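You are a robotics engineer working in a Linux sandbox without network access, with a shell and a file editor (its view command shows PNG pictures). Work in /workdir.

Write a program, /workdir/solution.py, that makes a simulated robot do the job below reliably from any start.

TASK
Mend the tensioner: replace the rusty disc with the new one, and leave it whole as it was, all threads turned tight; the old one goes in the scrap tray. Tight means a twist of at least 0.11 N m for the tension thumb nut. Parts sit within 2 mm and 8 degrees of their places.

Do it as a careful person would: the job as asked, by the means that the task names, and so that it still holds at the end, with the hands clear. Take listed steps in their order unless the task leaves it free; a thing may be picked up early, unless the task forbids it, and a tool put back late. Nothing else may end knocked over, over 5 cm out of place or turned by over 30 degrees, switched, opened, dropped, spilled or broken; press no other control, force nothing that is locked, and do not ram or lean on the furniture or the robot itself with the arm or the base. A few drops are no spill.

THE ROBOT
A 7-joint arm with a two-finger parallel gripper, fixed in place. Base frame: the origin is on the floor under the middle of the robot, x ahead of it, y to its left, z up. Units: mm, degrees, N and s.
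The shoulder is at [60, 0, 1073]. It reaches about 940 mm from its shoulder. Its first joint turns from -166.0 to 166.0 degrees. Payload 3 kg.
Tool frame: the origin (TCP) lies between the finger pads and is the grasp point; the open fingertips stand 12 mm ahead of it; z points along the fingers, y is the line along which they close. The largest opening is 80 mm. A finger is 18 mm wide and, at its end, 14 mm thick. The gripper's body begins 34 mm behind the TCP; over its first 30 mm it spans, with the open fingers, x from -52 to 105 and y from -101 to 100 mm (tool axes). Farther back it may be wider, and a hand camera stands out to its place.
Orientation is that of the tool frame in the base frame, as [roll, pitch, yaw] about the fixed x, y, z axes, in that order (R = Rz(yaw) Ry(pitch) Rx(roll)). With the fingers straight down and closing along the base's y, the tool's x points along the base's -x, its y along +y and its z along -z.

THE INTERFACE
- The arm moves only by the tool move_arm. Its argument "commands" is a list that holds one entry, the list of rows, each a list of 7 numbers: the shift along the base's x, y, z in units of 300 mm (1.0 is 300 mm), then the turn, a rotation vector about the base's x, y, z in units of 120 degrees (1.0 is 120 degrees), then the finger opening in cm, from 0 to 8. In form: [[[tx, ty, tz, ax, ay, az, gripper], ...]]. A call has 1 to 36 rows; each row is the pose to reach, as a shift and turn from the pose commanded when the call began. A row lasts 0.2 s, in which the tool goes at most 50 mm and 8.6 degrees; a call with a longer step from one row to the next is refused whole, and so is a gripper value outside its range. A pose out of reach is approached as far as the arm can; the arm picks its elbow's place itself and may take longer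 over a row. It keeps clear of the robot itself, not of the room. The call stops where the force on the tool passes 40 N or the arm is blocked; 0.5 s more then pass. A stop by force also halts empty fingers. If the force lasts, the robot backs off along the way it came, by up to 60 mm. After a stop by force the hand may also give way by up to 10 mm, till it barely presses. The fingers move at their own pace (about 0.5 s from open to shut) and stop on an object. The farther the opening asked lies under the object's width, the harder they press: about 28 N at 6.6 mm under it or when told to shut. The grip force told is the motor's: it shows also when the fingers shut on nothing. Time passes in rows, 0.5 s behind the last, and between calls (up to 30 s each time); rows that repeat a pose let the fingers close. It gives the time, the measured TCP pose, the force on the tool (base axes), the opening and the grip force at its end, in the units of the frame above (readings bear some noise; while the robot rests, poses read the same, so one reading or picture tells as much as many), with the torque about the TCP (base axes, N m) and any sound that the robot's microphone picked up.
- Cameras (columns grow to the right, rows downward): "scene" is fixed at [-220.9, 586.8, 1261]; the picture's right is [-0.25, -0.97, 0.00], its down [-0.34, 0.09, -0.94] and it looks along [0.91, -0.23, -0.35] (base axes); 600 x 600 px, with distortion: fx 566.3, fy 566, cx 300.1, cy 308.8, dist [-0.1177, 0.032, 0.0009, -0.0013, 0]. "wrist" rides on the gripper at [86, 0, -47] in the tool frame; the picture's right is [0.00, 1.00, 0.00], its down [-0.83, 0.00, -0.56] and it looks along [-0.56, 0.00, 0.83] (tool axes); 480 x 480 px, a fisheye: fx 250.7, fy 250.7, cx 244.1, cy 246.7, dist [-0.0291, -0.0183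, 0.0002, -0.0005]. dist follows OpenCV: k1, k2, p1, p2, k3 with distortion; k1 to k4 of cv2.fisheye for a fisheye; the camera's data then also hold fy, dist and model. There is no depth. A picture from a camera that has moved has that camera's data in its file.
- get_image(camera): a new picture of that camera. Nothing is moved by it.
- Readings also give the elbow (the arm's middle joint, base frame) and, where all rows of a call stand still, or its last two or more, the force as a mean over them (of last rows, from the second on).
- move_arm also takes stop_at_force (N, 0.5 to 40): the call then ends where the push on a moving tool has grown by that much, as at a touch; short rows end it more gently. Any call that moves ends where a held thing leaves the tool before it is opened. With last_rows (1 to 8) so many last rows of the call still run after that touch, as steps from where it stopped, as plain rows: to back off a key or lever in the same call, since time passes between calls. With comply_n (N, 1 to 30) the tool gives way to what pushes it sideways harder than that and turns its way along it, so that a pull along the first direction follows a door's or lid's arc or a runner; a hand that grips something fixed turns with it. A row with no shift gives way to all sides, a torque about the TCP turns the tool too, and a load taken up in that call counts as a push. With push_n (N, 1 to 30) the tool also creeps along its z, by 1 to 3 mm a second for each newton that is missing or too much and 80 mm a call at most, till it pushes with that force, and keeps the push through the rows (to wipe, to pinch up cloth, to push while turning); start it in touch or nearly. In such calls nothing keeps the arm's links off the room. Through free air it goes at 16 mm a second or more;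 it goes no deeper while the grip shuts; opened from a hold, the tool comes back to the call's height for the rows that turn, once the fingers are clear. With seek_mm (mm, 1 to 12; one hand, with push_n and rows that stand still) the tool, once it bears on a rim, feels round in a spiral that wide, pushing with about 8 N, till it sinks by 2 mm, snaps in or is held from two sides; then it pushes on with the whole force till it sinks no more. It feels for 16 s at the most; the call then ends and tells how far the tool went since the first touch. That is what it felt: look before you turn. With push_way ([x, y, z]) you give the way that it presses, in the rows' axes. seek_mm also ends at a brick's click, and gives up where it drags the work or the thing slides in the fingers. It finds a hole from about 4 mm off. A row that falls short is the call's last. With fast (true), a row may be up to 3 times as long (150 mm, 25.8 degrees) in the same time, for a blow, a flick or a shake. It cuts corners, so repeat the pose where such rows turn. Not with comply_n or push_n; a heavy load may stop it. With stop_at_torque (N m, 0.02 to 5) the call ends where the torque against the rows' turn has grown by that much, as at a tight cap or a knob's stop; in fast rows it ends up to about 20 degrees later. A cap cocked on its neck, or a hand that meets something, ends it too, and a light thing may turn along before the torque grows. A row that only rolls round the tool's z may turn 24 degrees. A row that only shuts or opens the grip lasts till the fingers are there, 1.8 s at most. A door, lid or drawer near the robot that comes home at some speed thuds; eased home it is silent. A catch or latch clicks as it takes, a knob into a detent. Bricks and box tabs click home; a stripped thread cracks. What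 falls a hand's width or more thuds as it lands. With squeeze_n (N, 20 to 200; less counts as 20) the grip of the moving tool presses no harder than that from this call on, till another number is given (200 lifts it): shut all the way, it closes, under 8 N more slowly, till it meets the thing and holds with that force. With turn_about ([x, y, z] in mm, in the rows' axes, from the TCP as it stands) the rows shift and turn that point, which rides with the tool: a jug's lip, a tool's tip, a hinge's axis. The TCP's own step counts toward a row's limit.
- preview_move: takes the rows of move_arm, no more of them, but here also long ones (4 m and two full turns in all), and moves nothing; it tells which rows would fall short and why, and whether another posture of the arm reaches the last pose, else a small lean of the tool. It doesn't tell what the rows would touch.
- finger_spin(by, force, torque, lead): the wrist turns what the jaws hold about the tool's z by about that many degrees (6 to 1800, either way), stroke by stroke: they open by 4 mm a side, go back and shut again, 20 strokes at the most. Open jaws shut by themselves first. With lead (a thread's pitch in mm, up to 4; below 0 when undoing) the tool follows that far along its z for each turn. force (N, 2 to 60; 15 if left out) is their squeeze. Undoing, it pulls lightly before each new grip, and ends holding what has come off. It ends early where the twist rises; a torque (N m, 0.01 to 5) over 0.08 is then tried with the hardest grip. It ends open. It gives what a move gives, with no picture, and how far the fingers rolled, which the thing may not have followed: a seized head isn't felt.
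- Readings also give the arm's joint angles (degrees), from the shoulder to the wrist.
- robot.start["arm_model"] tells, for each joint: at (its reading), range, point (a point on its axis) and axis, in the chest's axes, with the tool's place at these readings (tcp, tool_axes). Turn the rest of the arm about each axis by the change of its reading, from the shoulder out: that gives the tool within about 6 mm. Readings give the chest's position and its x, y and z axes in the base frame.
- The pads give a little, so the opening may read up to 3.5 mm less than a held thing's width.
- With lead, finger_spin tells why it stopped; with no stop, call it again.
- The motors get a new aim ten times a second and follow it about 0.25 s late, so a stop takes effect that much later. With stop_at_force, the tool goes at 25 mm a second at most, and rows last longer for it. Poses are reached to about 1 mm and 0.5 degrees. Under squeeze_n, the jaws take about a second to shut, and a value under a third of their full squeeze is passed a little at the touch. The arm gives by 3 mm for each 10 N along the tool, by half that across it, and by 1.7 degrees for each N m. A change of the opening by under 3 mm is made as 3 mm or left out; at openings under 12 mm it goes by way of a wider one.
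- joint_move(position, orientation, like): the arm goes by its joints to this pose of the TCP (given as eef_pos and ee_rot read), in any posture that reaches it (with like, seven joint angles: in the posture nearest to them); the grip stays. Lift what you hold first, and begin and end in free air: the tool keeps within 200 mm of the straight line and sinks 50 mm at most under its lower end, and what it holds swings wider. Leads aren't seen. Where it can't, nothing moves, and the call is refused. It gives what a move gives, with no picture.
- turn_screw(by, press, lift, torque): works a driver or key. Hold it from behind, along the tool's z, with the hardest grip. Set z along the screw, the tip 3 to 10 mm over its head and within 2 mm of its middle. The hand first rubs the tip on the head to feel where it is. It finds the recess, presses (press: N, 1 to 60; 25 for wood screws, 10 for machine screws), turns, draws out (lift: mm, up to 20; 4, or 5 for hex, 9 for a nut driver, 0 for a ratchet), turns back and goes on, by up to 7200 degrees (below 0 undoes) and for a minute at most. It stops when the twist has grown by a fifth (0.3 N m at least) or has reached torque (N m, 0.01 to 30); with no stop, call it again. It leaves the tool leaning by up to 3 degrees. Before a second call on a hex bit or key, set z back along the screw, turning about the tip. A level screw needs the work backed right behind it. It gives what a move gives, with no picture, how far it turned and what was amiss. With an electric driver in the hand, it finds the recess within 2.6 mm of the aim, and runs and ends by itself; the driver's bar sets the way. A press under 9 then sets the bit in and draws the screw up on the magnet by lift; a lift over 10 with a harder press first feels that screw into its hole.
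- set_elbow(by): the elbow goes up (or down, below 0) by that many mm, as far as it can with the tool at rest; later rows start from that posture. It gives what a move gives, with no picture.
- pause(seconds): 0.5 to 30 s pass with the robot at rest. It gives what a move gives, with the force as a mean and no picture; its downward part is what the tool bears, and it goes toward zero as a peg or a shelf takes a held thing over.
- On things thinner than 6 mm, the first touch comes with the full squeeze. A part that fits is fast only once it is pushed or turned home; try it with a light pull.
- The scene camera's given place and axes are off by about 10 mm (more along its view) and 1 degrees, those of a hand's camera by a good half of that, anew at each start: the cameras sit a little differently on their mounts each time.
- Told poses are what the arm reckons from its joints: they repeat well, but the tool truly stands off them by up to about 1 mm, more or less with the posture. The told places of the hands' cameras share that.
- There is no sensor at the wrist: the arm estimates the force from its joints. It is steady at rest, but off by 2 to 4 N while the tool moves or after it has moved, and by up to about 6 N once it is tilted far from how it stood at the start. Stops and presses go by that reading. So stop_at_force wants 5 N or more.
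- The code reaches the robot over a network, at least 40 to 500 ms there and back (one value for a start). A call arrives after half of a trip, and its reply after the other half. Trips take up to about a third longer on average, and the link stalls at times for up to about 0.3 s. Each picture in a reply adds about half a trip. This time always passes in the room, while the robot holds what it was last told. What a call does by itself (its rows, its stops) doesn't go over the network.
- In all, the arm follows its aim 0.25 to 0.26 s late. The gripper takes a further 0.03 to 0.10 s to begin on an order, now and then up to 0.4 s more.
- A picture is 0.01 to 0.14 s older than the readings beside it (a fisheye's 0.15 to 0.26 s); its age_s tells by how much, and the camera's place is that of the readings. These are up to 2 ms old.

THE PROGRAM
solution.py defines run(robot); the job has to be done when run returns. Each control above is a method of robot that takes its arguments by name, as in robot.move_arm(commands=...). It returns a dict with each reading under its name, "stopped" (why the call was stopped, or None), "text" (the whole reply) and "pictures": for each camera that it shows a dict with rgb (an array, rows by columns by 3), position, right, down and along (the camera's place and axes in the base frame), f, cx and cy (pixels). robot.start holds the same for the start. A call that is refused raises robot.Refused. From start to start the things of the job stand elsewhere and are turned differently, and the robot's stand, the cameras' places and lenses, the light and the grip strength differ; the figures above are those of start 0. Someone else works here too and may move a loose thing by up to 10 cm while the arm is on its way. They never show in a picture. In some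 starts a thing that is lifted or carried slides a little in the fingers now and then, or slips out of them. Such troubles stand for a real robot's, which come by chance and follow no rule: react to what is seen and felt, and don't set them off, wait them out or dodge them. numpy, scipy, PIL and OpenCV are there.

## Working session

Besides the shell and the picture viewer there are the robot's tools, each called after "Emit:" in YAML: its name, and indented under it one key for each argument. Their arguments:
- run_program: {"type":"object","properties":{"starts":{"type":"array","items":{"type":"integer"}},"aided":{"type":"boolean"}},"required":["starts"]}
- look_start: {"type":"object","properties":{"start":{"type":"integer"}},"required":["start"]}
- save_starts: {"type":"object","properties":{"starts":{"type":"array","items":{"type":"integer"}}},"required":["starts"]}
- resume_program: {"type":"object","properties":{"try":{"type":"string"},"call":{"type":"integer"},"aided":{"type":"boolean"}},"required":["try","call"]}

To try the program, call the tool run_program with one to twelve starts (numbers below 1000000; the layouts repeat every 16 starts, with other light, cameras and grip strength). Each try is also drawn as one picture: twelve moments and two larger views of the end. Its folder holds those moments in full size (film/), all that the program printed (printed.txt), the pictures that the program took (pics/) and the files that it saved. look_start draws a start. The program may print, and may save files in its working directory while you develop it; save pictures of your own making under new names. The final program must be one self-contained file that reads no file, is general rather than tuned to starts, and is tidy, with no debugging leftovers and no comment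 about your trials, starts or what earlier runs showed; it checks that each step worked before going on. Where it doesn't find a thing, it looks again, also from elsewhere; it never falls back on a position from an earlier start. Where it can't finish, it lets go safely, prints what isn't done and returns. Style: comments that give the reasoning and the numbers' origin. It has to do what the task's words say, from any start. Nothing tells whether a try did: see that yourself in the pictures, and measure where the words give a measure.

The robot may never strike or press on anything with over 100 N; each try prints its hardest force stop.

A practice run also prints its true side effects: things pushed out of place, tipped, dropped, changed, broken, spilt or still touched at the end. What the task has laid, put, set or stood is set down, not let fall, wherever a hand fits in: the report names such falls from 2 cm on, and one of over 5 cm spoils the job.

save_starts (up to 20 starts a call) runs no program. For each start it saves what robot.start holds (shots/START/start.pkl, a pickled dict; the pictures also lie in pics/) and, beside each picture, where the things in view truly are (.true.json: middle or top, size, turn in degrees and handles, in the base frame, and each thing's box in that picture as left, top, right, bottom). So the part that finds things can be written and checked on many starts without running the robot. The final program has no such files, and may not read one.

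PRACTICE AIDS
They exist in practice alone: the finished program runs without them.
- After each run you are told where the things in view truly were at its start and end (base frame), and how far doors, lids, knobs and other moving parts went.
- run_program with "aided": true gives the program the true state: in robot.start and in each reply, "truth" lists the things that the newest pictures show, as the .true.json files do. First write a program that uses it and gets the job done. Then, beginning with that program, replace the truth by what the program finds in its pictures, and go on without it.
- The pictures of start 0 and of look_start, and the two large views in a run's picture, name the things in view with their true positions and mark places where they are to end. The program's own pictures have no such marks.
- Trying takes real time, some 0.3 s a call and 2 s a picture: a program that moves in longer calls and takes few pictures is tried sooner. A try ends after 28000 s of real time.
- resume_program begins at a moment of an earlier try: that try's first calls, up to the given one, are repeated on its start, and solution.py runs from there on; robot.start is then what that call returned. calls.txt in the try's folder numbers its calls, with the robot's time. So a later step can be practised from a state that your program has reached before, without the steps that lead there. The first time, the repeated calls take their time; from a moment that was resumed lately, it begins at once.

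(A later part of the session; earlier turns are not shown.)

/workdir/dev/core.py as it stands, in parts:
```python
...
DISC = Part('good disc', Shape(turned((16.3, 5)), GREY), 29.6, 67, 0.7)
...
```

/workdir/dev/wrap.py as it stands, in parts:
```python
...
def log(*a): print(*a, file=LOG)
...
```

```bash
cd /workdir; d=$(ls -d runs/*_start40 | tail -1); echo $d; cat > tools/roll.sh <<'E'
grep -v "picture\|< fit\|< refit\|      T \|hover" $1/log.txt | awk '/move_a/{l=$0; next} /TT|TB|DISC|Error|Slipped|Blocked/{w=l; sub(/.* w=/,"w=",w); sub(/Tz=[^ ]*/,"",w); sub(/: the force.*/,"",w); print $0, w}' | sed -e "s/{'centre': //; s/beehive //; s/'//g; s/^ *//" | cut -c1-150
E
sh tools/roll.sh $d | head -90
```

```text
runs/023_start40
TT psi 0.0 spring [-0.8 -0.9 -3.3] [510.0, 652.0, 937.0], yaw: -45.0, tilt: 0} w=18.3 F=[-0.2, 0.8, 0.9]   
TT psi 18.75 spring [ 0.1 -1.1 -3.2] [511.0, 653.0, 937.0], yaw: -45.0, tilt: 1} w=18.3 F=[-1.1, 0.8, 4.7]   
TT psi 37.5 spring [-0.2 -1.3 -3.2] [511.0, 653.0, 937.0], yaw: -45.0, tilt: 1} w=18.3 F=[-2.0, -0.8, 9.2]   
TT psi 56.25 spring [ 1.8  1.1 -3.3] [514.0, 656.0, 933.0], yaw: -45.0, tilt: 22} w=18.6 F=[-1.1, 0.4, 14.2]   
TT psi 75.0 spring [ 4.5  3.6 -3.4] [517.0, 659.0, 929.0], yaw: -45.0, tilt: 41} w=18.6 F=[0.6, 0.8, -0.1]   stopped in row 4
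TT after spring [ 3.6  2.5 -3.6] [518.0, 659.0, 957.0], yaw: -45.0, tilt: 41} w=18.6 F=[0.3, 0.7, -0.2]   
TT down spring [ 3.8  3.2 -3.7] [390.0, 616.0, 833.0], yaw: -44.0, tilt: 41} w=18.6 F=[-0.1, 1.0, 1.4]   stopped in row 20
TT put spring [ -2.8  -4.3 -74.6] [382.0, 609.0, 829.0], yaw: -47.0, tilt: 0} w=28.5 F=[0.3, 1.4, 0.4]   
TT  spring [  -0.3   -0.4 -131.3] [382.0, 609.0, 829.0], yaw: -47.0, tilt: 0} w=28.5 F=[0.1, 0.8, -0.8]   
TT  spring [  0.3   0.1 -74.5] [382.0, 609.0, 829.0], yaw: -47.0, tilt: 0} w=28.5 F=[0.0, 0.1, -0.3]   
TT  spring [  -0.2    0.2 -132.2] [382.0, 609.0, 829.0], yaw: -47.0, tilt: 0} w=28.5 F=[0.7, 1.3, -0.1]   
TT  spring [  0.1  -0.2 -74.4] [382.0, 609.0, 829.0], yaw: -47.0, tilt: 0} w=28.5 F=[0.5, 0.9, 0.4]   
TT psi -100.0 spring [ 3.1  2.8 -7.4] [514.0, 656.0, 930.0], yaw: -43.0, tilt: 0} w=17.4 F=[3.6, 4.8, -0.3]   
TB [504.0, 645.0, 875.0] -45.0 2 w=17.4 F=[3.8, 3.9, -0.8]   
TT psi -76.25 spring [ 3.6  2.4 -7.4] [512.0, 653.0, 932.0], yaw: -43.0, tilt: 0} w=17.4 F=[3.8, 3.9, -0.8]   
TB [503.0, 644.0, 876.0] -45.0 4 w=17.4 F=[4.6, 4.0, 0.5]   
TT psi -52.5 spring [ 3.6  2.6 -7.4] [510.0, 651.0, 933.0], yaw: -43.0, tilt: 0} w=17.4 F=[4.6, 4.0, 0.5]   
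TB [502.0, 643.0, 877.0] -45.0 5 w=17.4 F=[5.1, 4.4, 1.0]   
TT psi -28.75 spring [ 2.9  2.4 -7.1] [507.0, 649.0, 933.0], yaw: -43.0, tilt: 0} w=17.4 F=[5.1, 4.4, 1.0]   
TB [500.0, 642.0, 878.0] -45.0 7 w=17.4 F=[4.6, 4.5, 1.9]   
TT psi -5.0 spring [ 3.5  2.6 -7.4] [505.0, 647.0, 930.0], yaw: -43.0, tilt: 0} w=17.4 F=[4.6, 4.5, 1.9]   
TT after spring [ 3.5  2.6 -8.3] [504.0, 646.0, 952.0], yaw: -44.0, tilt: 0} w=17.4 F=[0.4, 0.5, -1.8]   
TT down spring [ 3.6  2.7 -7.8] [389.0, 615.0, 829.0], yaw: -44.0, tilt: 0} w=17.4 F=[-0.8, 0.5, 1.1]   stopped in row 4
TT put spring [  3.9   2.5 -74.9] [389.0, 615.0, 829.0], yaw: -44.0, tilt: 0} w=27.3 F=[-0.5, 1.7, 0.9]   
DISC 2.5 w=27.3 F=[-0.5, 1.7, 0.9]   
TT psi 0.0 disc [ -0.9  -1.3 -12.7] [514.0, 656.0, 930.0], yaw: -45.0, tilt: 0} w=29.4 F=[1.4, 2.1, 3.1]   
TT psi 21.25 disc [ -0.9  -1.3 -12.3] [514.0, 656.0, 930.0], yaw: -45.0, tilt: 1} w=29.4 F=[0.8, 2.0, 0.2]   stopped in row 4
TT psi 42.5 disc [ -0.8  -1.4 -12.2] [514.0, 655.0, 930.0], yaw: -45.0, tilt: 2} w=29.4 F=[0.5, 1.9, 0.5]   stopped in row 5
TT psi 63.75 disc [ -0.7  -1.3 -12.2] [514.0, 655.0, 930.0], yaw: -45.0, tilt: 2} w=29.4 F=[0.5, 1.6, 0.6]   stopped in row 5
TT psi 85.0 disc [  0.7  -0.1 -12.2] [515.0, 656.0, 930.0], yaw: -45.0, tilt: 2} w=29.4 F=[0.3, 1.5, 1.0]   stopped in row 5
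TT after disc [ -0.8  -0.8 -12.2] [513.0, 655.0, 948.0], yaw: -45.0, tilt: 2} w=29.4 F=[1.1, 0.9, -0.4]   
TT psi -95.0 disc [ -0.3  -0.9 -12.4] [502.0, 644.0, 934.0], yaw: -45.0, tilt: 2} w=29.4 F=[0.4, 0.7, -0.8]   
TT psi -72.5 disc [ -0.2  -1.  -12.6] [506.0, 647.0, 936.0], yaw: -45.0, tilt: 2} w=29.4 F=[0.4, 1.0, -0.6]   
TT psi -50.0 disc [ -0.4  -1.5 -12.5] [509.0, 650.0, 935.0], yaw: -45.0, tilt: 2} w=29.4 F=[1.6, 1.5, -0.1]   
TT psi -27.5 disc [ -0.5  -1.6 -12.2] [512.0, 653.0, 932.0], yaw: -45.0, tilt: 2} w=29.4 F=[1.1, 1.6, -0.1]   
TT psi -5.0 disc [ -0.2  -1.5 -12.2] [514.0, 656.0, 930.0], yaw: -45.0, tilt: 2} w=29.4 F=[-0.6, 1.6, 2.6]   
TT after disc [ -0.4  -0.8 -12. ] [513.0, 655.0, 948.0], yaw: -45.0, tilt: 2} w=29.4 F=[-0.2, 0.7, 0.0]   
TT down disc [ -1.8  -1.5 -12.2] [329.0, 655.0, 823.0], yaw: -45.0, tilt: 2} w=29.4 F=[1.2, 0.9, 0.5]   stopped in row 22
TT put disc [ -0.3   0.5 -82.1] [329.0, 655.0, 822.0], yaw: -45.0, tilt: 0} w=39.4 F=[1.2, 1.2, 0.9]   
DISC 0 w=39.4 F=[1.2, 1.2, 0.9]   
TT psi 0.0 disc [  1.1  -0.4 -10.1] [515.0, 656.0, 931.0], yaw: -45.0, tilt: 0} w=29.4 F=[1.2, 1.5, -0.3]   
TT psi 21.25 disc [  0.4  -0.2 -10.2] [516.0, 658.0, 929.0], yaw: -45.0, tilt: 0} w=29.4 F=[0.8, 2.0, 4.5]   
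TT psi 42.5 disc [ 0.3 -0.1 -9.9] [516.0, 658.0, 929.0], yaw: -45.0, tilt: 2} w=29.4 F=[0.8, 1.6, 0.9]   stopped in row 4
TT psi 63.75 disc [  0.8  -0.5 -10.1] [516.0, 657.0, 929.0], yaw: -45.0, tilt: 2} w=29.4 F=[1.7, 1.9, 1.7]   stopped in row 5
TT psi 85.0 disc [ 0.5 -0.5 -9.6] [516.0, 657.0, 929.0], yaw: -45.0, tilt: 4} w=29.4 F=[2.0, 1.7, 1.2]   stopped in row 3
TT after disc [  0.8  -0.1 -10.2] [514.0, 655.0, 951.0], yaw: -45.0, tilt: 3} w=29.4 F=[-0.3, 1.7, -0.3]   
TT psi -95.0 disc [ 0.6 -0.7 -9.6] [502.0, 643.0, 938.0], yaw: -45.0, tilt: 3} w=29.4 F=[0.8, 0.6, -0.3]   
TT psi -72.5 disc [ 0.6 -0.6 -9.7] [506.0, 647.0, 939.0], yaw: -45.0, tilt: 3} w=29.4 F=[-0.2, 0.1, -0.1]   
TT psi -50.0 disc [  0.4  -0.3 -10.3] [509.0, 651.0, 938.0], yaw: -45.0, tilt: 3} w=29.4 F=[0.2, 0.5, 0.3]   
TT psi -27.5 disc [ 0.4 -0.3 -9.6] [512.0, 654.0, 936.0], yaw: -45.0, tilt: 3} w=29.4 F=[-0.6, 1.0, -0.7]   
TT psi -5.0 disc [ 0.9 -0.4 -9.8] [515.0, 656.0, 932.0], yaw: -45.0, tilt: 3} w=29.4 F=[-0.7, 1.2, -1.4]   
TT after disc [  0.7   0.1 -10.2] [514.0, 655.0, 951.0], yaw: -45.0, tilt: 3} w=29.4 F=[1.6, 1.1, -1.2]   
TT down disc [  0.4  -0.7 -10. ] [330.0, 655.0, 823.0], yaw: -45.0, tilt: 3} w=29.4 F=[2.1, 0.0, 1.5]   stopped in row 22
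TT put disc [  1.7   0.9 -81.4] [330.0, 655.0, 822.0], yaw: -45.0, tilt: 0} w=39.4 F=[0.5, 0.6, -1.2]   
DISC 0 w=39.4 F=[0.5, 0.6, -1.2]   
TT psi 0.0 disc [  0.3  -0.4 -10.6] [515.0, 657.0, 930.0], yaw: -45.0, tilt: 0} w=29.4 F=[0.3, 1.4, 4.4]   
TT psi 21.25 disc [  0.3  -0.9 -10.9] [516.0, 658.0, 928.0], yaw: -45.0, tilt: 3} w=29.4 F=[1.1, 2.4, 9.1]   
TT psi 42.5 disc [ 0.6 -0.1 -9.8] [516.0, 658.0, 927.0], yaw: -45.0, tilt: 11} w=29.4 F=[0.2, 1.8, 0.6]   stopped in row 5
TT psi 63.75 disc [  0.5  -0.4 -10.5] [516.0, 658.0, 926.0], yaw: -45.0, tilt: 11} w=29.4 F=[-0.3, 2.6, 0.0]   stopped in row 4
TT psi 85.0 disc [-0.1 -0.1 -9.9] [515.0, 658.0, 927.0], yaw: -45.0, tilt: 12} w=29.4 F=[-0.3, 1.3, 0.1]   stopped in row 5
TT after disc [ -0.4  -0.7 -10.4] [513.0, 655.0, 950.0], yaw: -45.0, tilt: 12} w=29.4 F=[0.2, 1.0, -0.7]   
TT psi -95.0 disc [ -0.3   0.4 -10.6] [502.0, 645.0, 934.0], yaw: -45.0, tilt: 12} w=29.4 F=[1.2, -0.1, 0.7]   
TT psi -72.5 disc [  0.8  -0.1 -10.3] [506.0, 648.0, 935.0], yaw: -45.0, tilt: 12} w=29.4 F=[1.0, 0.3, 0.1]   
TT psi -50.0 disc [-0.1 -0.6 -9.8] [509.0, 651.0, 935.0], yaw: -45.0, tilt: 12} w=29.4 F=[0.2, 0.7, 0.1]   
TT psi -27.5 disc [ 0.2 -1.2 -9. ] [512.0, 654.0, 933.0], yaw: -45.0, tilt: 12} w=29.4 F=[0.6, 1.4, 0.1]   
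TT psi -5.0 disc [ 0.  -0.4 -9.4] [514.0, 656.0, 929.0], yaw: -45.0, tilt: 12} w=29.4 F=[0.8, 0.8, 1.2]   
TT after disc [ 0.4  0.  -9.8] [514.0, 655.0, 951.0], yaw: -45.0, tilt: 12} w=29.4 F=[0.0, 1.7, -0.1]   
TT down disc [  0.4  -0.8 -10. ] [331.0, 655.0, 825.0], yaw: -45.0, tilt: 12} w=29.4 F=[-0.2, 0.0, 1.5]   stopped in row 22
TT put disc [  0.5  -0.4 -81.4] [330.0, 654.0, 822.0], yaw: -45.0, tilt: 0} w=39.4 F=[-0.4, 0.5, 1.0]   
```

```bash
cd /workdir; ls; ls dev runs | head -120; sed -n 1,330p dev/core.py
```

```text
dev
pics
runs
shots
solution.py
start0
tools
view
dev:
build.sh
cal.pkl
cal.py
cal2.pkl
core.py
core_017.py
core_019.py
ed.py
exp_cal.py
grid.py
hollow.pkl
mk.py
old_aided_solution.py
t1.py
t10.py
t11.py
t12.py
t13.py
t14.py
t15.py
t16.py
t17.py
t18.py
t19.py
t2.py
t20.py
t21.py
t22.py
t23.py
t24.py
t3.py
t4.py
t5.py
t6.py
t7.py
t8.py
t9.py
util.py
v0.py
wrap.py
x_drop.py
x_roll.py

runs:
002_start0
003_start0
004_start0
005_start0
006_start0
007_start0
008_start0
009_start0
010_start0
011_start0
012_start0
013_start10
013_start3
013_start5
013_start8
014_start1
014_start11
014_start12
014_start13
014_start14
014_start15
014_start2
014_start4
014_start5
014_start6
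014_start7
014_start9
015_start10
015_start14
015_start5
015_start7
016_start10
016_start20
016_start26
016_start42
017_start16
017_start17
017_start18
017_start19
017_start22
017_start24
017_start25
017_start27
017_start28
017_start31
017_start5
017_start7
018_start16
018_start19
018_start20
018_start21
018_start22
018_start23
018_start24
018_start25
018_start26
018_start28
018_start29
018_start30
019_start32
019_start33
019_start34
019_start35
019_start36
019_start37
019_start38
019_start39
019_start40
019_start41
019_start43
019_start44
020_start40
021_start39
022_start40
023_start40
"""Mend the thread tensioner: swap its rusty disc for the new one.

From the foot up, the post carries the rusty disc, a good disc, the release
washer, the spring and the thumb nut.  The nut is spun off, the good parts are
set aside on the bench, the rusty disc is laid in the scrap tray, and the stack
is rebuilt on the new disc and tightened.

Things are found by fitting their outlines to the hand camera's pictures.  That
camera's mount is off by up to 15 mm, so it is first calibrated on the tensioner.
Units: mm, degrees, N.  A pose is (x, y, z of the thing's foot, yaw).
"""
from dataclasses import dataclass

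import cv2
import numpy as np
from scipy.ndimage import distance_transform_edt, gaussian_filter1d
from scipy.optimize import least_squares
from scipy.spatial import ConvexHull
from scipy.spatial.transform import Rotation

UP = np.array([0.0, 0.0, 1.0])

# The robot, from its description.
SHOULDER = np.array([60.0, 0.0, 1073.0])
FINGERTIP = 12.0                # ahead of the TCP
PALM = 34.0                     # behind the TCP
# The hand's underside in tool axes, as flats of (x from, x to, half width, distance behind the TCP):
# palm, upper body, the box on its back, the camera, its strut, the wrist.
HAND = [(-20, 20, 101, PALM), (-32, 32, 101, 70), (-52, -31, 18, 35),
        (68, 106, 15, 30), (20, 68, 6, 60), (-52, 62, 70, 107)]
TOUCH = 7.0                     # N; the force estimate wanders by up to 5 N

# Heights above the bench, measured on the tensioner and its surroundings.
BENCH = 820.0                   # above the floor; nominal, until the nut has been touched
POST_TIP = 107.0
NUT_TOP = 111.0
THREAD_START = 102.0            # the nut's foot, where its thread takes hold
PITCH = 1.0
TRAY_FLOOR = 4.0
LEVELS = np.array([0.0, 12.0, 20.0, 24.5])  # bench, pegboard, a peg's collar, the block's base
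CRUISE = 140.0                  # for the TCP: a held part clears the post by 15 mm
SURVEY = 335.0                  # for the TCP: the fingers clear the standing leaflet by 55 mm
BLOCK_SIZE, TRAY_INSIDE = np.array([90.0, 80.0]), np.array([101.0, 81.0])

# Colours as (log R/G, log B/G), which shade leaves alone.  All but the first are
# differences from the bench's wood, so a camera's colour cast drops out, too.
WOOD_TONE = np.array([0.25, -0.37])
WOOD, GREEN, RED = (0.0, 0.0), (-0.72, 0.2), (0.7, 0.35)
GREY, YELLOW, RUST = (-0.23, 0.34), (0.0, -0.6), (0.3, 0.02)
PALETTE = [WOOD, GREEN, RED, GREY, YELLOW, RUST]
BLEED = 1.2                     # pixels that a colour edge shifts by, per unit of log brightness across it

PLAY = 12.0                     # how much wider than a part the jaws open to go around it
TRIES = 4


class Stuck(Exception):
    """The job can't go on."""


class Slipped(Exception):
    """The part has left the jaws."""


class Blocked(Stuck):
    """The arm has met something on its way, or the end of its reach."""


# ---------------------------------------------------------------- shapes

def unit(vectors):
    return vectors / np.maximum(np.linalg.norm(vectors, axis=-1, keepdims=True), 1e-9)


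def apart(a, b):
    """Distance as seen from above."""
    return np.linalg.norm(a[..., :2] - b[..., :2], axis=-1)


def wrapped(angle, period=360.0):
    return (angle + period / 2) % period - period / 2


def spun(points, yaw):
    c, s = np.cos(np.radians(yaw)), np.sin(np.radians(yaw))
    return points @ np.array([[c, s, 0], [-s, c, 0], [0, 0, 1]])


def placed(points, pose):
    return spun(points, pose[3]) + pose[:3]


def outside(points, pose, size):
    """How far points lie outside a rectangle; below zero inside it."""
    return (np.abs(spun(points[..., :3] - pose[:3], -pose[3])[..., :2]) - size / 2).max(-1)


def turned(*profile):
    """Points of a round thing, from pairs of radius and height."""
    a = np.linspace(0, 2 * np.pi, 48, endpoint=False)
    return np.concatenate([np.c_[r * np.cos(a), r * np.sin(a), np.full(48, z)] for r, z in profile])


def slab(length, width, *profile):
    """Points of a box with round corners, from pairs of corner radius and height."""
    points = turned(*profile)
    core = np.array([length, width, 0]) / 2 - max(r for r, _ in profile) * (1 - UP)
    return points + np.sign(spun(points, 1)) * core


@dataclass(eq=False)
class Shape:
    """How a convex thing looks."""
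    points: np.ndarray
    colour: tuple
    dark: float = 0.0           # how much its being darker than its surroundings counts
    lowest: float = -np.inf     # its outline is too faint to use below this height


@dataclass(eq=False)
class Part:
    name: str
    shape: Shape
    width: float                # as the jaws read it
    seat: float                 # its foot in the stack, above the bench
    bite: float                 # fingertips above its foot, so that they miss the part below


BLOCK = Shape(slab(*BLOCK_SIZE, (3, 0), (3, 21.5), (2.6, 23), (1.5, 24.1), (0.1, 24.5)), GREEN, lowest=20)
TRAY = Shape(slab(109, 89, (5.3, 2), (7, 22)), RED)
DOME_UP = turned((16.1, 1.5), (9, 5))

NUT = Part('thumb nut', Shape(turned((12.7, 3), (12.7, 13.3), (11, 15)), GREY, 0.6), 24.4, 96, 1.5)
SPRING = Part('spring', Shape(turned((9.5, 0), (9.5, 1.5), (5.7, 18)), GREY, 0.2), 18.5, 78, 1.0)
WASHER = Part('washer', Shape(turned((12.1, 0), (12.1, 6)), YELLOW), 22.4, 72, 1.0)
DISC = Part('good disc', Shape(turned((16.3, 5)), GREY), 29.6, 67, 0.7)
RUSTY = Part('rusty disc', Shape(DOME_UP, RUST, 0.3), 29.6, 62, -0.3)
NEW = Part('new disc', Shape(DOME_UP, GREY), 29.6, 62, -0.3)
NUT_ON_POST = Shape(NUT.shape.points + NUT.seat * UP, GREY, 0.6)
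TENSIONER = [BLOCK, NUT_ON_POST]


# ---------------------------------------------------------------- seeing

class View:
    """A picture and its camera.  Its tones are the two colour ratios, and log R for brightness."""

    def __init__(self, picture, wood=WOOD_TONE, mount=np.zeros(6)):
        self.camera = picture
        smooth = cv2.GaussianBlur(picture['rgb'].astype(np.float32), (0, 0), 0.6)
        r, g, b = cv2.split(np.log(smooth + 6))     # the offset keeps the grain of black areas down
        self.tones = np.dstack([r - g - wood[0], b - g - wood[1], r]).astype(np.float32)
        self.fisheye = picture.get('model') == 'fisheye'
        self.remount(mount)

    def remount(self, mount):
        """Correct the told place by a shift and a turn in the camera's own axes."""
        told = np.array([self.camera[axis] for axis in ('right', 'down', 'along')])
        self.eye = self.camera['position'] + mount[:3] @ told
        self.axes = cv2.Rodrigues(np.radians(mount[3:]))[0] @ told

    def project(self, points):
        camera, k = self.camera, self.camera['dist']
        x, y, z = np.moveaxis((points - self.eye) @ self.axes.T, -1, 0)
        off_axis = np.maximum(np.hypot(x, y), 1e-9)
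        if self.fisheye:
            angle = np.arctan2(off_axis, z)
            scale = angle * np.polyval([k[3], k[2], k[1], k[0], 1], angle ** 2) / off_axis
        else:                   # only for rough searches, so the tangential terms don't matter
            slope = off_axis / np.maximum(z, 1e-3)
            scale = slope * np.polyval([k[1], k[0], 1], np.minimum(slope, 1) ** 2) / off_axis
        return np.stack([camera['f'] * x * scale + camera['cx'], camera['fy'] * y * scale + camera['cy']], -1)

    def read(self, pixels):
        u, v = np.moveaxis(np.clip(pixels, -9, 9999).astype(np.float32), -1, 0)
        return cv2.remap(self.tones, np.atleast_2d(u), np.atleast_2d(v), cv2.INTER_LINEAR).reshape(*u.shape, 3)

    def shows(self, pixels):
        inside = np.all((pixels >= 0) & (pixels <= np.array(self.tones.shape[1::-1]) - 1), axis=-1)
        if self.fisheye:        # the lens's circle ends at 1 rad, and the hand fills the picture's lower end
            ray = (pixels - [self.camera['cx'], self.camera['cy']]) / self.camera['f']
            inside &= (np.linalg.norm(ray, axis=-1) < 1) & (ray[..., 1] < 0.17)
        return inside

    def outline(self, shape, pose, count):
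        """Evenly spread points of the shape that lie on its outline from here."""
        rays = placed(shape.points, pose) - self.eye
        ahead = unit(rays.mean(0))
        across = unit(np.cross(ahead, self.axes[1]))
        flat = np.c_[rays @ across, rays @ np.cross(ahead, across)] / (rays @ ahead)[:, None]
        corners = ConvexHull(flat).vertices
        loop = np.r_[corners, corners[0]]
        run = np.r_[0, np.cumsum(np.linalg.norm(np.diff(flat[loop], axis=0), axis=1))]
        stations = np.linspace(0, run[-1], count, endpoint=False)
        return np.stack([np.interp(stations, run, c) for c in shape.points[loop].T], -1)

    def edges(self, shape, pose, reach):
        """Search `reach` pixels across the outline for the step from the shape's colour to what is behind it.

        Returns the outline's points, the pixels found, the outward normals, and how many points were tried.
        """
        points = self.outline(shape, pose, 72)
        pixels = self.project(placed(points, pose))
        normals = unit(np.roll(pixels, -1, 0) - np.roll(pixels, 1, 0))[:, ::-1] * [1, -1]
        normals *= np.sign(np.sum(normals * (pixels - pixels.mean(0))))
        offsets = np.arange(-reach - 2, reach + 2.1, 0.2)
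        profiles = self.read(pixels[:, None] + offsets[:, None] * normals[:, None])
        behind = profiles[:, -6:, :2].mean(1)
        contrast = unit(np.c_[shape.colour - behind, np.full(len(points), -shape.dark)])
        likeness = np.einsum('nsk,nk->ns', profiles, contrast)
        fall = -5 * gaussian_filter1d(likeness, 3, axis=1, order=1)[:, 10:-10]      # per pixel
        steepest = fall.argmax(1)
        tried = points[:, 2] > shape.lowest
        # True edges fall by 0.1 to 0.3 a pixel, the grain of the picture by under 0.04.
        good = tried & (fall.max(1) > 0.05) & (steepest > 0) & (steepest < fall.shape[1] - 1)
        # In a blurred edge the brighter side's colour prevails, and eats into the darker side.
        light = profiles @ [-0.5, 0, 1]
        step = np.take_along_axis(light[:, 20:] - light[:, :-20], steepest[:, None], 1)
        found = pixels + (offsets[10 + steepest, None] + BLEED * (1 - shape.dark) * step) * normals
        return points[good], found[good], normals[good], tried.sum()


def fit(views, shapes, pose, loose, mount=None, reaches=(9, 5, 2.5)):
    """Move the shapes' common pose till their outlines lie on the edges in all views.

    `loose` marks the pose's entries that may change.  Given a `mount`, the camera's is fitted as well.
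    Returns the pose, the mount and the share of the outline that matches in the worst view.
    """
    state = np.r_[pose, np.zeros(6) if mount is None else mount]
    free = np.r_[loose, [mount is not None] * 6].astype(bool)

    def misses(matches):
        return [np.sum((view.project(placed(points, state[:4])) - found) * normals, 1)
                for view, points, found, normals, _ in matches]

    def residuals(values, matches):
        state[free] = values
        if mount is not None:
            for view in views:
                view.remount(state[4:])
        # The mount's usual error, 10 mm and 1 degree, holds what the views leave open.
        return np.concatenate(misses(matches) + [state[4:7] / 20, state[7:] / 2])

    for reach in reaches:
        residuals(state[free], [])
        matches = [(view, *view.edges(shape, state[:4], reach)) for view in views for shape in shapes]
        best = least_squares(residuals, state[free], loss='cauchy', f_scale=reach / 4, max_nfev=12, args=(matches,))
        residuals(best.x, [])
        if np.abs(state[:3] - pose[:3]).max() > 60:     # too few edges to hold it: the fit has run away
            return np.array(pose), state[4:], 0.0
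    shares = [np.sum(np.abs(miss) < 1.2) / max(match[4], 1) for miss, match in zip(misses(matches), matches)]
    return state[:4], state[4:], np.reshape(shares, (len(views), -1)).mean(1).min()


class Plan:
    """A view redrawn from straight above, on the level plane through `pose` and along its axes."""

    def __init__(self, view, pose, half=440, cell=2.0):
        self.pose, self.half, self.cell = np.array(pose), half, cell
        x, y = np.meshgrid(*[np.arange(-half, half + cell / 2, cell)] * 2)
        self.points = placed(np.dstack([x, y, 0 * x]), self.pose)
        pixels = view.project(self.points)
        self.seen = view.shows(pixels)
        self.tones = view.read(pixels)[..., :2]
        self.nearest = np.linalg.norm(self.tones[:, :, None] - np.array(PALETTE), axis=-1).argmin(-1)

    def having(self, colour):
        return self.seen & (self.nearest == PALETTE.index(colour))

    def morphed(self, mask, operation, size):
        kernel = np.ones((2 * int(size / self.cell / 2) + 1,) * 2, np.uint8)
        return cv2.morphologyEx(mask.astype(np.uint8), operation, kernel) > 0

    def patches(self, colour, least, most):
        """Patches of a colour and area, as (pose of the box around it, share of wood in its surroundings)."""
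        mask = self.morphed(self.having(colour), cv2.MORPH_OPEN, 6)     # drops the fringes between other colours
        count, labels, stats, _ = cv2.connectedComponentsWithStats(mask.astype(np.uint8))
        found = []
        for label in range(1, count):
            if least < stats[label, cv2.CC_STAT_AREA] * self.cell ** 2 < most:
                patch = labels == label
                middle, sides, yaw = cv2.minAreaRect(self.points[patch][:, :2].astype(np.float32))
                around = self.morphed(patch, cv2.MORPH_DILATE, 50) & ~patch
                pose = np.r_[middle, self.pose[2], yaw + 90 * (sides[1] > sides[0])]
                found.append((pose, self.having(WOOD)[around].mean()))
        return found

    def gaps(self, mask):
        """Distance to the mask, below zero inside it."""
        return (distance_transform_edt(~mask) - distance_transform_edt(mask)) * self.cell

    def value(self, layer, points):
        cells = (spun(points - self.pose[:3], -self.pose[3])[..., :2] + self.half) / self.cell
        cells = np.clip(np.round(cells).astype(int), 0, len(layer) - 1)
        return layer[cells[..., 1], cells[..., 0]]

    def bare(self):
        """Plain bench.  The pegboard is wooden, too, but 0.1 deeper in colour."""
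        tones = cv2.GaussianBlur(self.tones, (0, 0), 4 / self.cell)
        return self.having(WOOD) & (tones @ [0.5, -0.87] < 0.055)

    def bench(self):
        """All behind the bench's front edge, which is the wood's longest border towards the robot."""
        wood = self.morphed(self.seen & (np.linalg.norm(self.tones, axis=-1) < 0.1), cv2.MORPH_OPEN, 20)
        _, labels, stats, _ = cv2.connectedComponentsWithStats(wood.astype(np.uint8))
        wood = self.points[labels == 1 + stats[1:, cv2.CC_STAT_AREA].argmax()][:, :2].astype(np.float32)
        corners = cv2.approxPolyDP(cv2.convexHull(wood), 5, True)[:, 0]
        outward = (np.roll(corners, -1, 0) - corners)[:, ::-1] * [1, -1]
        front = np.argmax(outward @ (SHOULDER - self.pose[:3])[:2])
        return (self.points[..., :2] - corners[front]) @ outward[front] < 0

    def tall(self, tray):
        """What the hand must stay away from: big things on the bench but block and tray."""
        low = self.having(WOOD) | (self.having(GREEN) & (apart(self.points, self.pose) < 90))
        low |= self.having(RED) & (outside(self.points, tray, TRAY_INSIDE) < 16)
        return self.morphed(self.seen & self.bench() & ~low, cv2.MORPH_OPEN, 50)


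def find_box(view, shape, around, half=440):
    """Poses of the things in view that have the colour and size of the block or the tray, likeliest first."""
    top = shape.points[:, 2].max()
    plan = Plan(view, np.r_[around[:2], around[2] + top, 0], half, 3.0)
    area = np.prod(np.ptp(shape.points[:, :2], axis=0))
    patches = sorted(plan.patches(shape.colour, 0.4 * area, 3.5 * area), key=lambda patch: -patch[1])
    # The leaflet's drawings of the block have white paper around them, not wood.
    return [pose - np.r_[top * UP, 0] for pose, wood in patches if wood > 0.2]


def sight_box(view, shapes, around, any_height=False, yaw=None):
    """The pose of the block or the tray, wherever it shows, or None.  Further shapes stand on the first."""
```

```bash
cd /workdir; sed -n 330,700p dev/core.py
```

```text
    """The pose of the block or the tray, wherever it shows, or None.  Further shapes stand on the first."""
    loose = [1, 1, any_height, 1]
    for rough in find_box(view, shapes[0], around):
        # The rough outline doesn't tell the long side from the short one, and a wide search may catch a neighbour.
        poses = [fit([view], shapes[:1], np.r_[rough[:3], guess], loose, reaches=(reach, reach / 2, 4))[0]
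                 for guess in ([rough[3], rough[3] + 90] if yaw is None else [yaw]) for reach in (14, 6)]
        pose, _, match = max((fit([view], shapes, pose, loose, reaches=(6, 4, 2.5)) for pose in poses),
                             key=lambda result: result[2])
        if match > 0.5:
            return pose
    return None


def rough_mount(views, sightings):
    """The block's pose and the camera's mount, as far as its shift goes.

    Each view alone puts the block off by that shift, which turns with the hand.
    """
    rows = np.concatenate([np.c_[np.eye(3, 2), -view.axes.T] for view in views])
    seen = np.concatenate([pose[:3] - BENCH * UP for pose in sightings])
    found = np.linalg.lstsq(rows, seen, rcond=0.05)[0]
    return np.r_[found[:2], BENCH, sightings[-1][3]], np.r_[found[2:], 0, 0, 0]


def shows_hollow(view, pose):
    """Whether a disc lies hollow side up: hub and rim then make rings (0.2 and more; the dome's glints under 0.1)."""
    rings = turned(*[(radius, 4) for radius in np.arange(6, 12.1, 0.5)]).reshape(-1, 48, 3)
    light = view.read(view.project(rings + pose[:3]))[..., 2]
    return np.median(np.abs(light[6:] - 2 * light[3:-3] + light[:-6]).mean(0)) > 0.14


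# ---------------------------------------------------------------- moving

def pointing_down(yaw):
    """At yaw 0 the tool's x, the camera's side, lies along the base's x."""
    return Rotation.from_euler('xz', [180, yaw], degrees=True)


def reach_at(height):
    """Radius that the TCP reaches, fingers down: the wrist, 207 above and 88 behind it, reaches 719."""
    return 88 + np.sqrt(719 ** 2 - (height + 207 - SHOULDER[2]) ** 2) - 4


def within_reach(point):
    shrink = min(1, reach_at(point[2]) / apart(point, SHOULDER))
    return np.r_[SHOULDER[:2] + shrink * (point - SHOULDER)[:2], point[2]]


def hand_points(opening):
    """Points at most 10 mm apart on the hand's underside, in tool axes."""
    flats = [(x0, x1, -half, half, -behind) for x0, x1, half, behind in HAND]
    for side in 1, -1:          # a finger is 18 wide and 14 thick at its tip, and thicker farther up
        flats += [(-9, 9, side * opening / 2, side * (opening / 2 + thick), z) for thick, z in ((14, 12), (24, -12))]
    return np.array([(x, y, z) for x0, x1, y0, y1, z in flats
                     for x in np.linspace(x0, x1, int(abs(x1 - x0) / 10) + 2)
                     for y in np.linspace(y0, y1, int(abs(y1 - y0) / 10) + 2)])


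class Arm:
    """Moves to absolute poses, and notices when a held part is gone."""

    def __init__(self, robot):
        self.robot = robot
        self.wrist_range = robot.start['arm_model']['range'][6]
        self.opening = min(robot.start['gripper_width'], 80)
        self.held = None
        self.note(robot.start)

    def note(self, reply, tracked=False):
        """Take in a reply; tells whether the tool is at its `aim`, the commanded pose that rows count from."""
        self.reply = reply
        self.position = np.array(reply['eef_pos'], float)
        self.yaw = reply['ee_rot'][2]
        self.width = reply['gripper_width']
        facing = Rotation.from_euler('xyz', reply['ee_rot'], degrees=True)
        arrived = tracked and not reply['stopped']
        if arrived:
            shift, turn = self.position - self.aim, facing * self.facing.inv()
            arrived = np.linalg.norm(shift) < 3.5 and np.degrees(turn.magnitude()) < 2.5
        if arrived:             # the aim isn't told; readings, good to 1 mm, just keep it from drifting
            self.aim, self.facing = self.aim + 0.2 * shift, turn ** 0.2 * self.facing
        else:                   # a call that ends early leaves the aim where the tool is
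            self.aim, self.facing = self.position, facing
        if self.held and self.width < self.opening + 1.5:
            self.held = None
            raise Slipped
        return arrived

    def send(self, rows, **options):
        rows = [[*map(float, row), self.opening / 10] for row in rows]
        return self.robot.move_arm(commands=[rows], **options)

    def turn_to(self, yaw):
        """The turn to this yaw that the last joint has room for."""
        turn = wrapped(yaw - self.yaw)
        joint = self.reply['joint angles'][6] - turn
        low, high = self.wrist_range
        return turn + 360 * (joint > high) - 360 * (joint < low)

    def move(self, *way, yaw=None, step=None, guarded=False):
        """Go through the points of `way`, fingers down, turning to `yaw`.  Tells whether it got to the end."""
        step = step or (20 if self.held else 35)        # mm a row; a part that slips at speed would tumble away
        points = [self.aim]
        for target in way:
            count = int(np.ceil(np.linalg.norm(target - points[-1]) / step))
            # The arm lags by a row, so a repeated row keeps it from cutting the corner.
            points += list(np.linspace(points[-1], target, count + 1)[1:]) + [target] * (not guarded)
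        points = [self.aim] + [within_reach(point) for point in points[1:]]
        yaw_now = self.yaw if yaw is None else yaw - self.turn_to(yaw)
        turn = 0 if yaw is None else yaw - yaw_now
        count = max(len(points) - 1, int(np.ceil(abs(turn) / 7)), 1)
        shares = np.arange(1, count + 1) / count
        stations = np.stack([np.interp(shares, np.linspace(0, 1, len(points)), c) for c in np.transpose(points)], -1)
        # A call takes 36 rows, and its rotation vectors must stay under half a turn.
        for rows in np.array_split(np.arange(count), max(np.ceil(count / 36), np.ceil(abs(turn) / 172))):
            facings = [pointing_down(yaw_now + turn * share) for share in shares[rows]]
            turns = [(facing * self.facing.inv()).as_rotvec(degrees=True) for facing in facings]
            reply = self.send(np.c_[(stations[rows] - self.aim) / 300, np.array(turns) / 120],
                              **({'stop_at_force': TOUCH} if guarded else {}))
            self.aim, self.facing = stations[rows[-1]], facings[-1]
            if not self.note(reply, tracked=True):
                return False
        return True

    def go(self, *way, **options):
        """A move through free air."""
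        if not self.move(*way, **options):
            raise Blocked("the arm can't get through")

    def feel_down(self, target, step, expected=-np.inf):
        """Go down till something is touched.  The force is noisy, so a touch above `expected` must repeat itself."""
        last = np.inf
        while not self.move(target, step=step, guarded=True) and expected < self.position[2] < last - 1:
            last, step = self.position[2], min(step, 2)

    def open(self, opening):
        self.held, self.opening = None, min(opening, 80)
        # Any squeeze_n makes the jaws close gently; this one is above their full force.
        self.note(self.send(np.zeros((3, 6)), squeeze_n=60), tracked=True)

    def squeeze_for(self, part):
        """7 mm under the width gives the full force, yet the jaws can't clamp the post if the part slips out."""
        return max(part.width - 7, 12.2)

    def grip(self, part):
        """Close on a part; tells whether the width is the part's."""
        self.open(self.squeeze_for(part))
        if abs(self.width - part.width) < 1.8:
            self.held = part
        return self.held is part

    def seek(self):
        """Feel round for a hole and push home."""
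        self.note(self.send(np.zeros((3, 6)), push_n=5, seek_mm=4))

    def spin(self, by, **options):
        """Turn the nut; returns how far the fingers rolled."""
        self.held = None
        self.note(self.robot.finger_spin(by=by, lead=PITCH * np.sign(by), **options))
        self.opening = self.width
        return abs(self.reply['fingers rolled'])

    def picture(self):
        self.robot.pause(seconds=0.5)       # a picture is up to 0.26 s old, and must show the arm at rest
        return self.robot.get_image(camera='wrist')['pictures']['wrist']


# ---------------------------------------------------------------- the job

class Job:
    def __init__(self, robot):
        self.robot = robot
        self.arm = Arm(robot)
        self.wood, self.mount = WOOD_TONE, np.zeros(6)
        self.block = self.tray = None   # poses; the block's z is the bench's
        self.yaw = None                 # the hand's: square to the block, the camera towards the robot
        self.plan = self.to_clutter = self.to_tall = None
        self.lies = {}                  # where each part that is off the post was last seen
        self.bumps = []                 # where fingertips have met something that isn't on the map
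        self.nut_foot = NUT.seat
        self.hang = FINGERTIP           # from the TCP down to the held part's foot

    def steps(self):
        yield 'find the tensioner', self.find_tensioner
        yield 'find the new disc and the scrap tray', self.find_supplies
        for part in NUT, SPRING, WASHER, DISC:
            yield f'take off the {part.name}', lambda part=part: self.bring(part, self.set_aside)
        yield 'lay the rusty disc in the scrap tray', self.scrap
        for part in NEW, DISC, WASHER, SPRING:
            yield f'fit the {part.name}', lambda part=part: self.bring(part, self.thread_on)
        yield 'screw the thumb nut on tight', self.screw_on

    # -- looking

    def look(self):
        return View(self.arm.picture(), self.wood, self.mount)

    def over(self, spot, height):
        return np.r_[spot[:2], self.block[2] + height]

    def ahead(self, along, left):
        """A shift in the hand's working directions: away from the robot, and to its left."""
        return spun(np.array([-along, -left, 0.0]), self.yaw)

    def rise(self, height):
        self.arm.go(np.r_[self.arm.aim[:2], max(height, self.arm.aim[2])])

    def look_down_on(self, spot, yaw):
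        """A picture from above everything.  The camera leans forward, so the hand stands 60 mm short."""
        height = BENCH + SURVEY
        self.rise(height)
        self.arm.go(np.r_[spot[:2], height] + spun(np.array([60.0, 0, 0]), yaw), yaw=yaw)
        return self.look()

    def come_down(self):
        """From above everything to cruising height, over the post, where there is room for the hand."""
        self.arm.go(self.over(self.block, SURVEY), self.over(self.block, CRUISE))

    def sight_block(self):
        """Find the block roughly: where the first pictures suggest, else all along the arm's reach."""
        views = [View(picture) for picture in self.robot.start['pictures'].values()]
        floor_plan = np.r_[SHOULDER[:2], BENCH]
        spots = [pose for view in views for pose in find_box(view, BLOCK, floor_plan, 900)
                 if 300 < apart(pose, SHOULDER) < 900]
        spots += [floor_plan + spun(np.array([650.0, 0, 0]), bearing) for bearing in (0, 35, 70, 100, -35, -70)]
        for spot in spots:
            yaw = 180 + np.degrees(np.arctan2(*(spot[:3] - SHOULDER)[1::-1]))
            view = self.look_down_on(spot, yaw)
            pose = sight_box(view, TENSIONER, np.r_[spot[:2], BENCH], any_height=True)
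            if pose is not None:
                bearing = 180 + np.degrees(np.arctan2(*(pose[:3] - SHOULDER)[1::-1]))
                self.yaw = bearing + wrapped(pose[3] - bearing, 90)
                around = view.read(view.project(turned((70, 0), (85, 0), (100, 0)) + pose[:3]))[:, :2]
                wood = around[np.linalg.norm(around, axis=1) < 0.2]
                self.wood = self.wood + (np.median(wood, axis=0) if len(wood) else 0)
                self.block = np.r_[pose[:2], BENCH, pose[3]]
                return View(view.camera, self.wood)
        raise Stuck('no tensioner in sight')

    def calibrate(self):
        """Fit the camera's mount on block and nut: turns about the post fix its axis, shifts the camera's aim."""
        self.mount = np.zeros(6)
        views, sightings = [self.sight_block()], []
        for left, height, turn in ((0, 210, 0), (0, 210, 170), (0, CRUISE, 170), (0, CRUISE, 85),
                                   (0, CRUISE, -85), (70, 200, 0), (0, CRUISE, 0)):
            self.arm.go(self.over(self.block, height) + self.ahead(0, left), yaw=self.yaw + turn)
            views.append(self.look())
            sightings.append(sight_box(views[-1], [BLOCK], self.block, any_height=True, yaw=self.block[3]))
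            if sightings[-1] is None or apart(sightings[-1], self.block) > 45:     # more than the mount explains
                return False
            if len(sightings) > 1:
                self.block, mount = rough_mount(views[1:], sightings)
        self.block, mount, match = fit(views, [BLOCK], self.block, [1, 1, 0, 1], mount, (12, 6, 3))
        if match < 0.4:
            return False        # the views disagree: the block has been moved meanwhile
        # Pictures can't tell a high bench from a low camera, but a touch can.
        self.block[2] = self.touch_nut() - NUT_TOP
        self.block, self.mount, match = fit(views, TENSIONER, self.block, [1, 1, 0, 1], mount, (6, 4, 2.5))
        return match > 0.3 and abs(self.block[2] - BENCH) < 10

    def find_tensioner(self):
        if not any(self.calibrate() for _ in range(TRIES)):
            raise Stuck("the pictures don't agree on the tensioner's place")

    def touch_nut(self):
        """The height of the nut's top, felt with the shut fingertips."""
        self.arm.open(0)
        self.arm.go(self.over(self.block, NUT_TOP + FINGERTIP + 12))
        self.arm.feel_down(self.over(self.block, NUT_TOP + FINGERTIP - 14), 1.5)
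        top = self.arm.position[2] - FINGERTIP
        self.rise(self.block[2] + CRUISE)
        self.arm.open(NUT.width + 15)
        return top

    def refit(self, view, shape, pose):
        """The block's or the tray's pose in a new view: near the last one, or wherever else it shows."""
        if pose is not None:
            near, _, match = fit([view], [shape], pose, [1, 1, 0, 1])
            if match > 0.6:
                return near
        return sight_box(view, [shape], self.block)

    def survey(self):
        """Map the bench afresh."""
        for along, left in (0, 0), (0, 150), (0, -150):
            view = self.look_down_on(self.block[:3] + self.ahead(along, left), self.yaw)
            block, tray = self.refit(view, BLOCK, self.block), self.refit(view, TRAY, self.tray)
            if block is not None and tray is not None:
                self.block, self.tray = block, tray
                self.plan = Plan(view, block)
                self.to_clutter = self.plan.gaps(~self.plan.bare())
                self.to_tall = self.plan.gaps(self.plan.tall(tray))
                self.come_down()
                return view
        raise Stuck('the tensioner or the scrap tray is out of sight')

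    def find_supplies(self):
        """Nothing is taken apart before the spare has been seen."""
        self.survey()
        self.lies[NEW] = self.block[:3]
        if self.locate(NEW) is None:
            raise Stuck('no new disc in sight')

    def hover_over_post(self):
        """Come to rest right over the post.  The block stands loose, so its place is taken anew each time."""
        for _ in range(TRIES):
            self.travel(self.block, CRUISE)
            block = self.refit(self.look(), BLOCK, self.block)
            if block is None or apart(block, self.block) > 10:
                self.survey()
                continue
            self.block = block
            if apart(block, self.arm.position) < 4:
                return
        raise Stuck("the tensioner's place can't be fixed")

    def inspect(self, part, spot):
        """Look at a spot from two heights; returns the foot of the part if it lies there."""
        yaw = self.roomiest_yaw(part, spot)
        if apart(spot, SHOULDER) > reach_at(spot[2] + FINGERTIP) or self.room(part, spot + CRUISE * UP, yaw) < -2:
            return None
        self.travel(spot, CRUISE, yaw)
        views = [self.look()]
        pose, _, _ = fit(views, [part.shape], np.r_[spot[:3], 0], [1, 1, 0, 0], reaches=(12, 6))
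        pose, _, match = fit(views, [part.shape], pose, [1, 1, 1, 0], reaches=(6, 3))
        if match < 0.5 or not -12 < pose[2] - self.block[2] < 35:
            return None
        self.arm.go(self.over(pose, NUT_TOP - PALM + 6))        # as low as the hand still passes over the post
        views.append(self.look())
        pose, _, _ = fit(views, [part.shape], pose, [1, 1, 1, 0], reaches=(14, 7, 4, 2.5))
        # Two views give the height to 1 mm, enough to tell what the part rests on.
        levels = self.block[2] + (np.array([TRAY_FLOOR]) if self.in_tray(pose) else LEVELS)
        level = levels[np.abs(levels - pose[2]).argmin()]
        if abs(level - pose[2]) < 4:
            pose[2] = level
        pose, _, match = fit(views[1:], [part.shape], pose, [1, 1, 0, 0], reaches=(6, 2.5))
        if match < 0.65:
            return None
        if part in (DISC, NEW) and shows_hollow(views[1], pose) != (part is DISC):
            return None
        return pose[:3]

    def suspects(self, part):
        """Where the part may be: its last place, then like patches in views from high up, nearest first."""
        last = self.lies[part]
        if apart(last, self.block) > 25:
            yield last
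        for along, left in (0, 0), (0, 150), (0, -150), (130, 0), (0, 300):
            view = self.look_down_on(last + self.ahead(along, left), self.yaw)
            plan = Plan(view, self.block + np.r_[8 * UP, 0], cell=1.5)
            # In the plan, the post and what it carries lie stretched out away from the camera.
            post = [self.over(self.block, height) - view.eye for height in range(10, int(NUT_TOP), 10)]
            taken = [view.eye + ray * (plan.pose[2] - view.eye[2]) / ray[2] for ray in post]
            taken += [spot for other, spot in self.lies.items() if other is not part]
            spots = [pose for pose, _ in plan.patches(part.shape.colour, 100, 1600)
                     if min(apart(pose, other) for other in taken) > 20]
            for spot in sorted(spots, key=lambda spot: apart(spot, last)):
                spot, _, match = fit([view], [part.shape], spot, [1, 1, 0, 0], reaches=(5, 3, 2))
                if match > 0.6:
                    self.come_down()
                    yield spot[:3]
                    self.travel(self.block, CRUISE)

    def locate(self, part):
        """Find a part that is off the post, and end with the hand above it."""
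        for spot in self.suspects(part):
            foot = self.inspect(part, spot)
            if foot is not None:
                self.lies[part] = foot
                return foot
        return None
```

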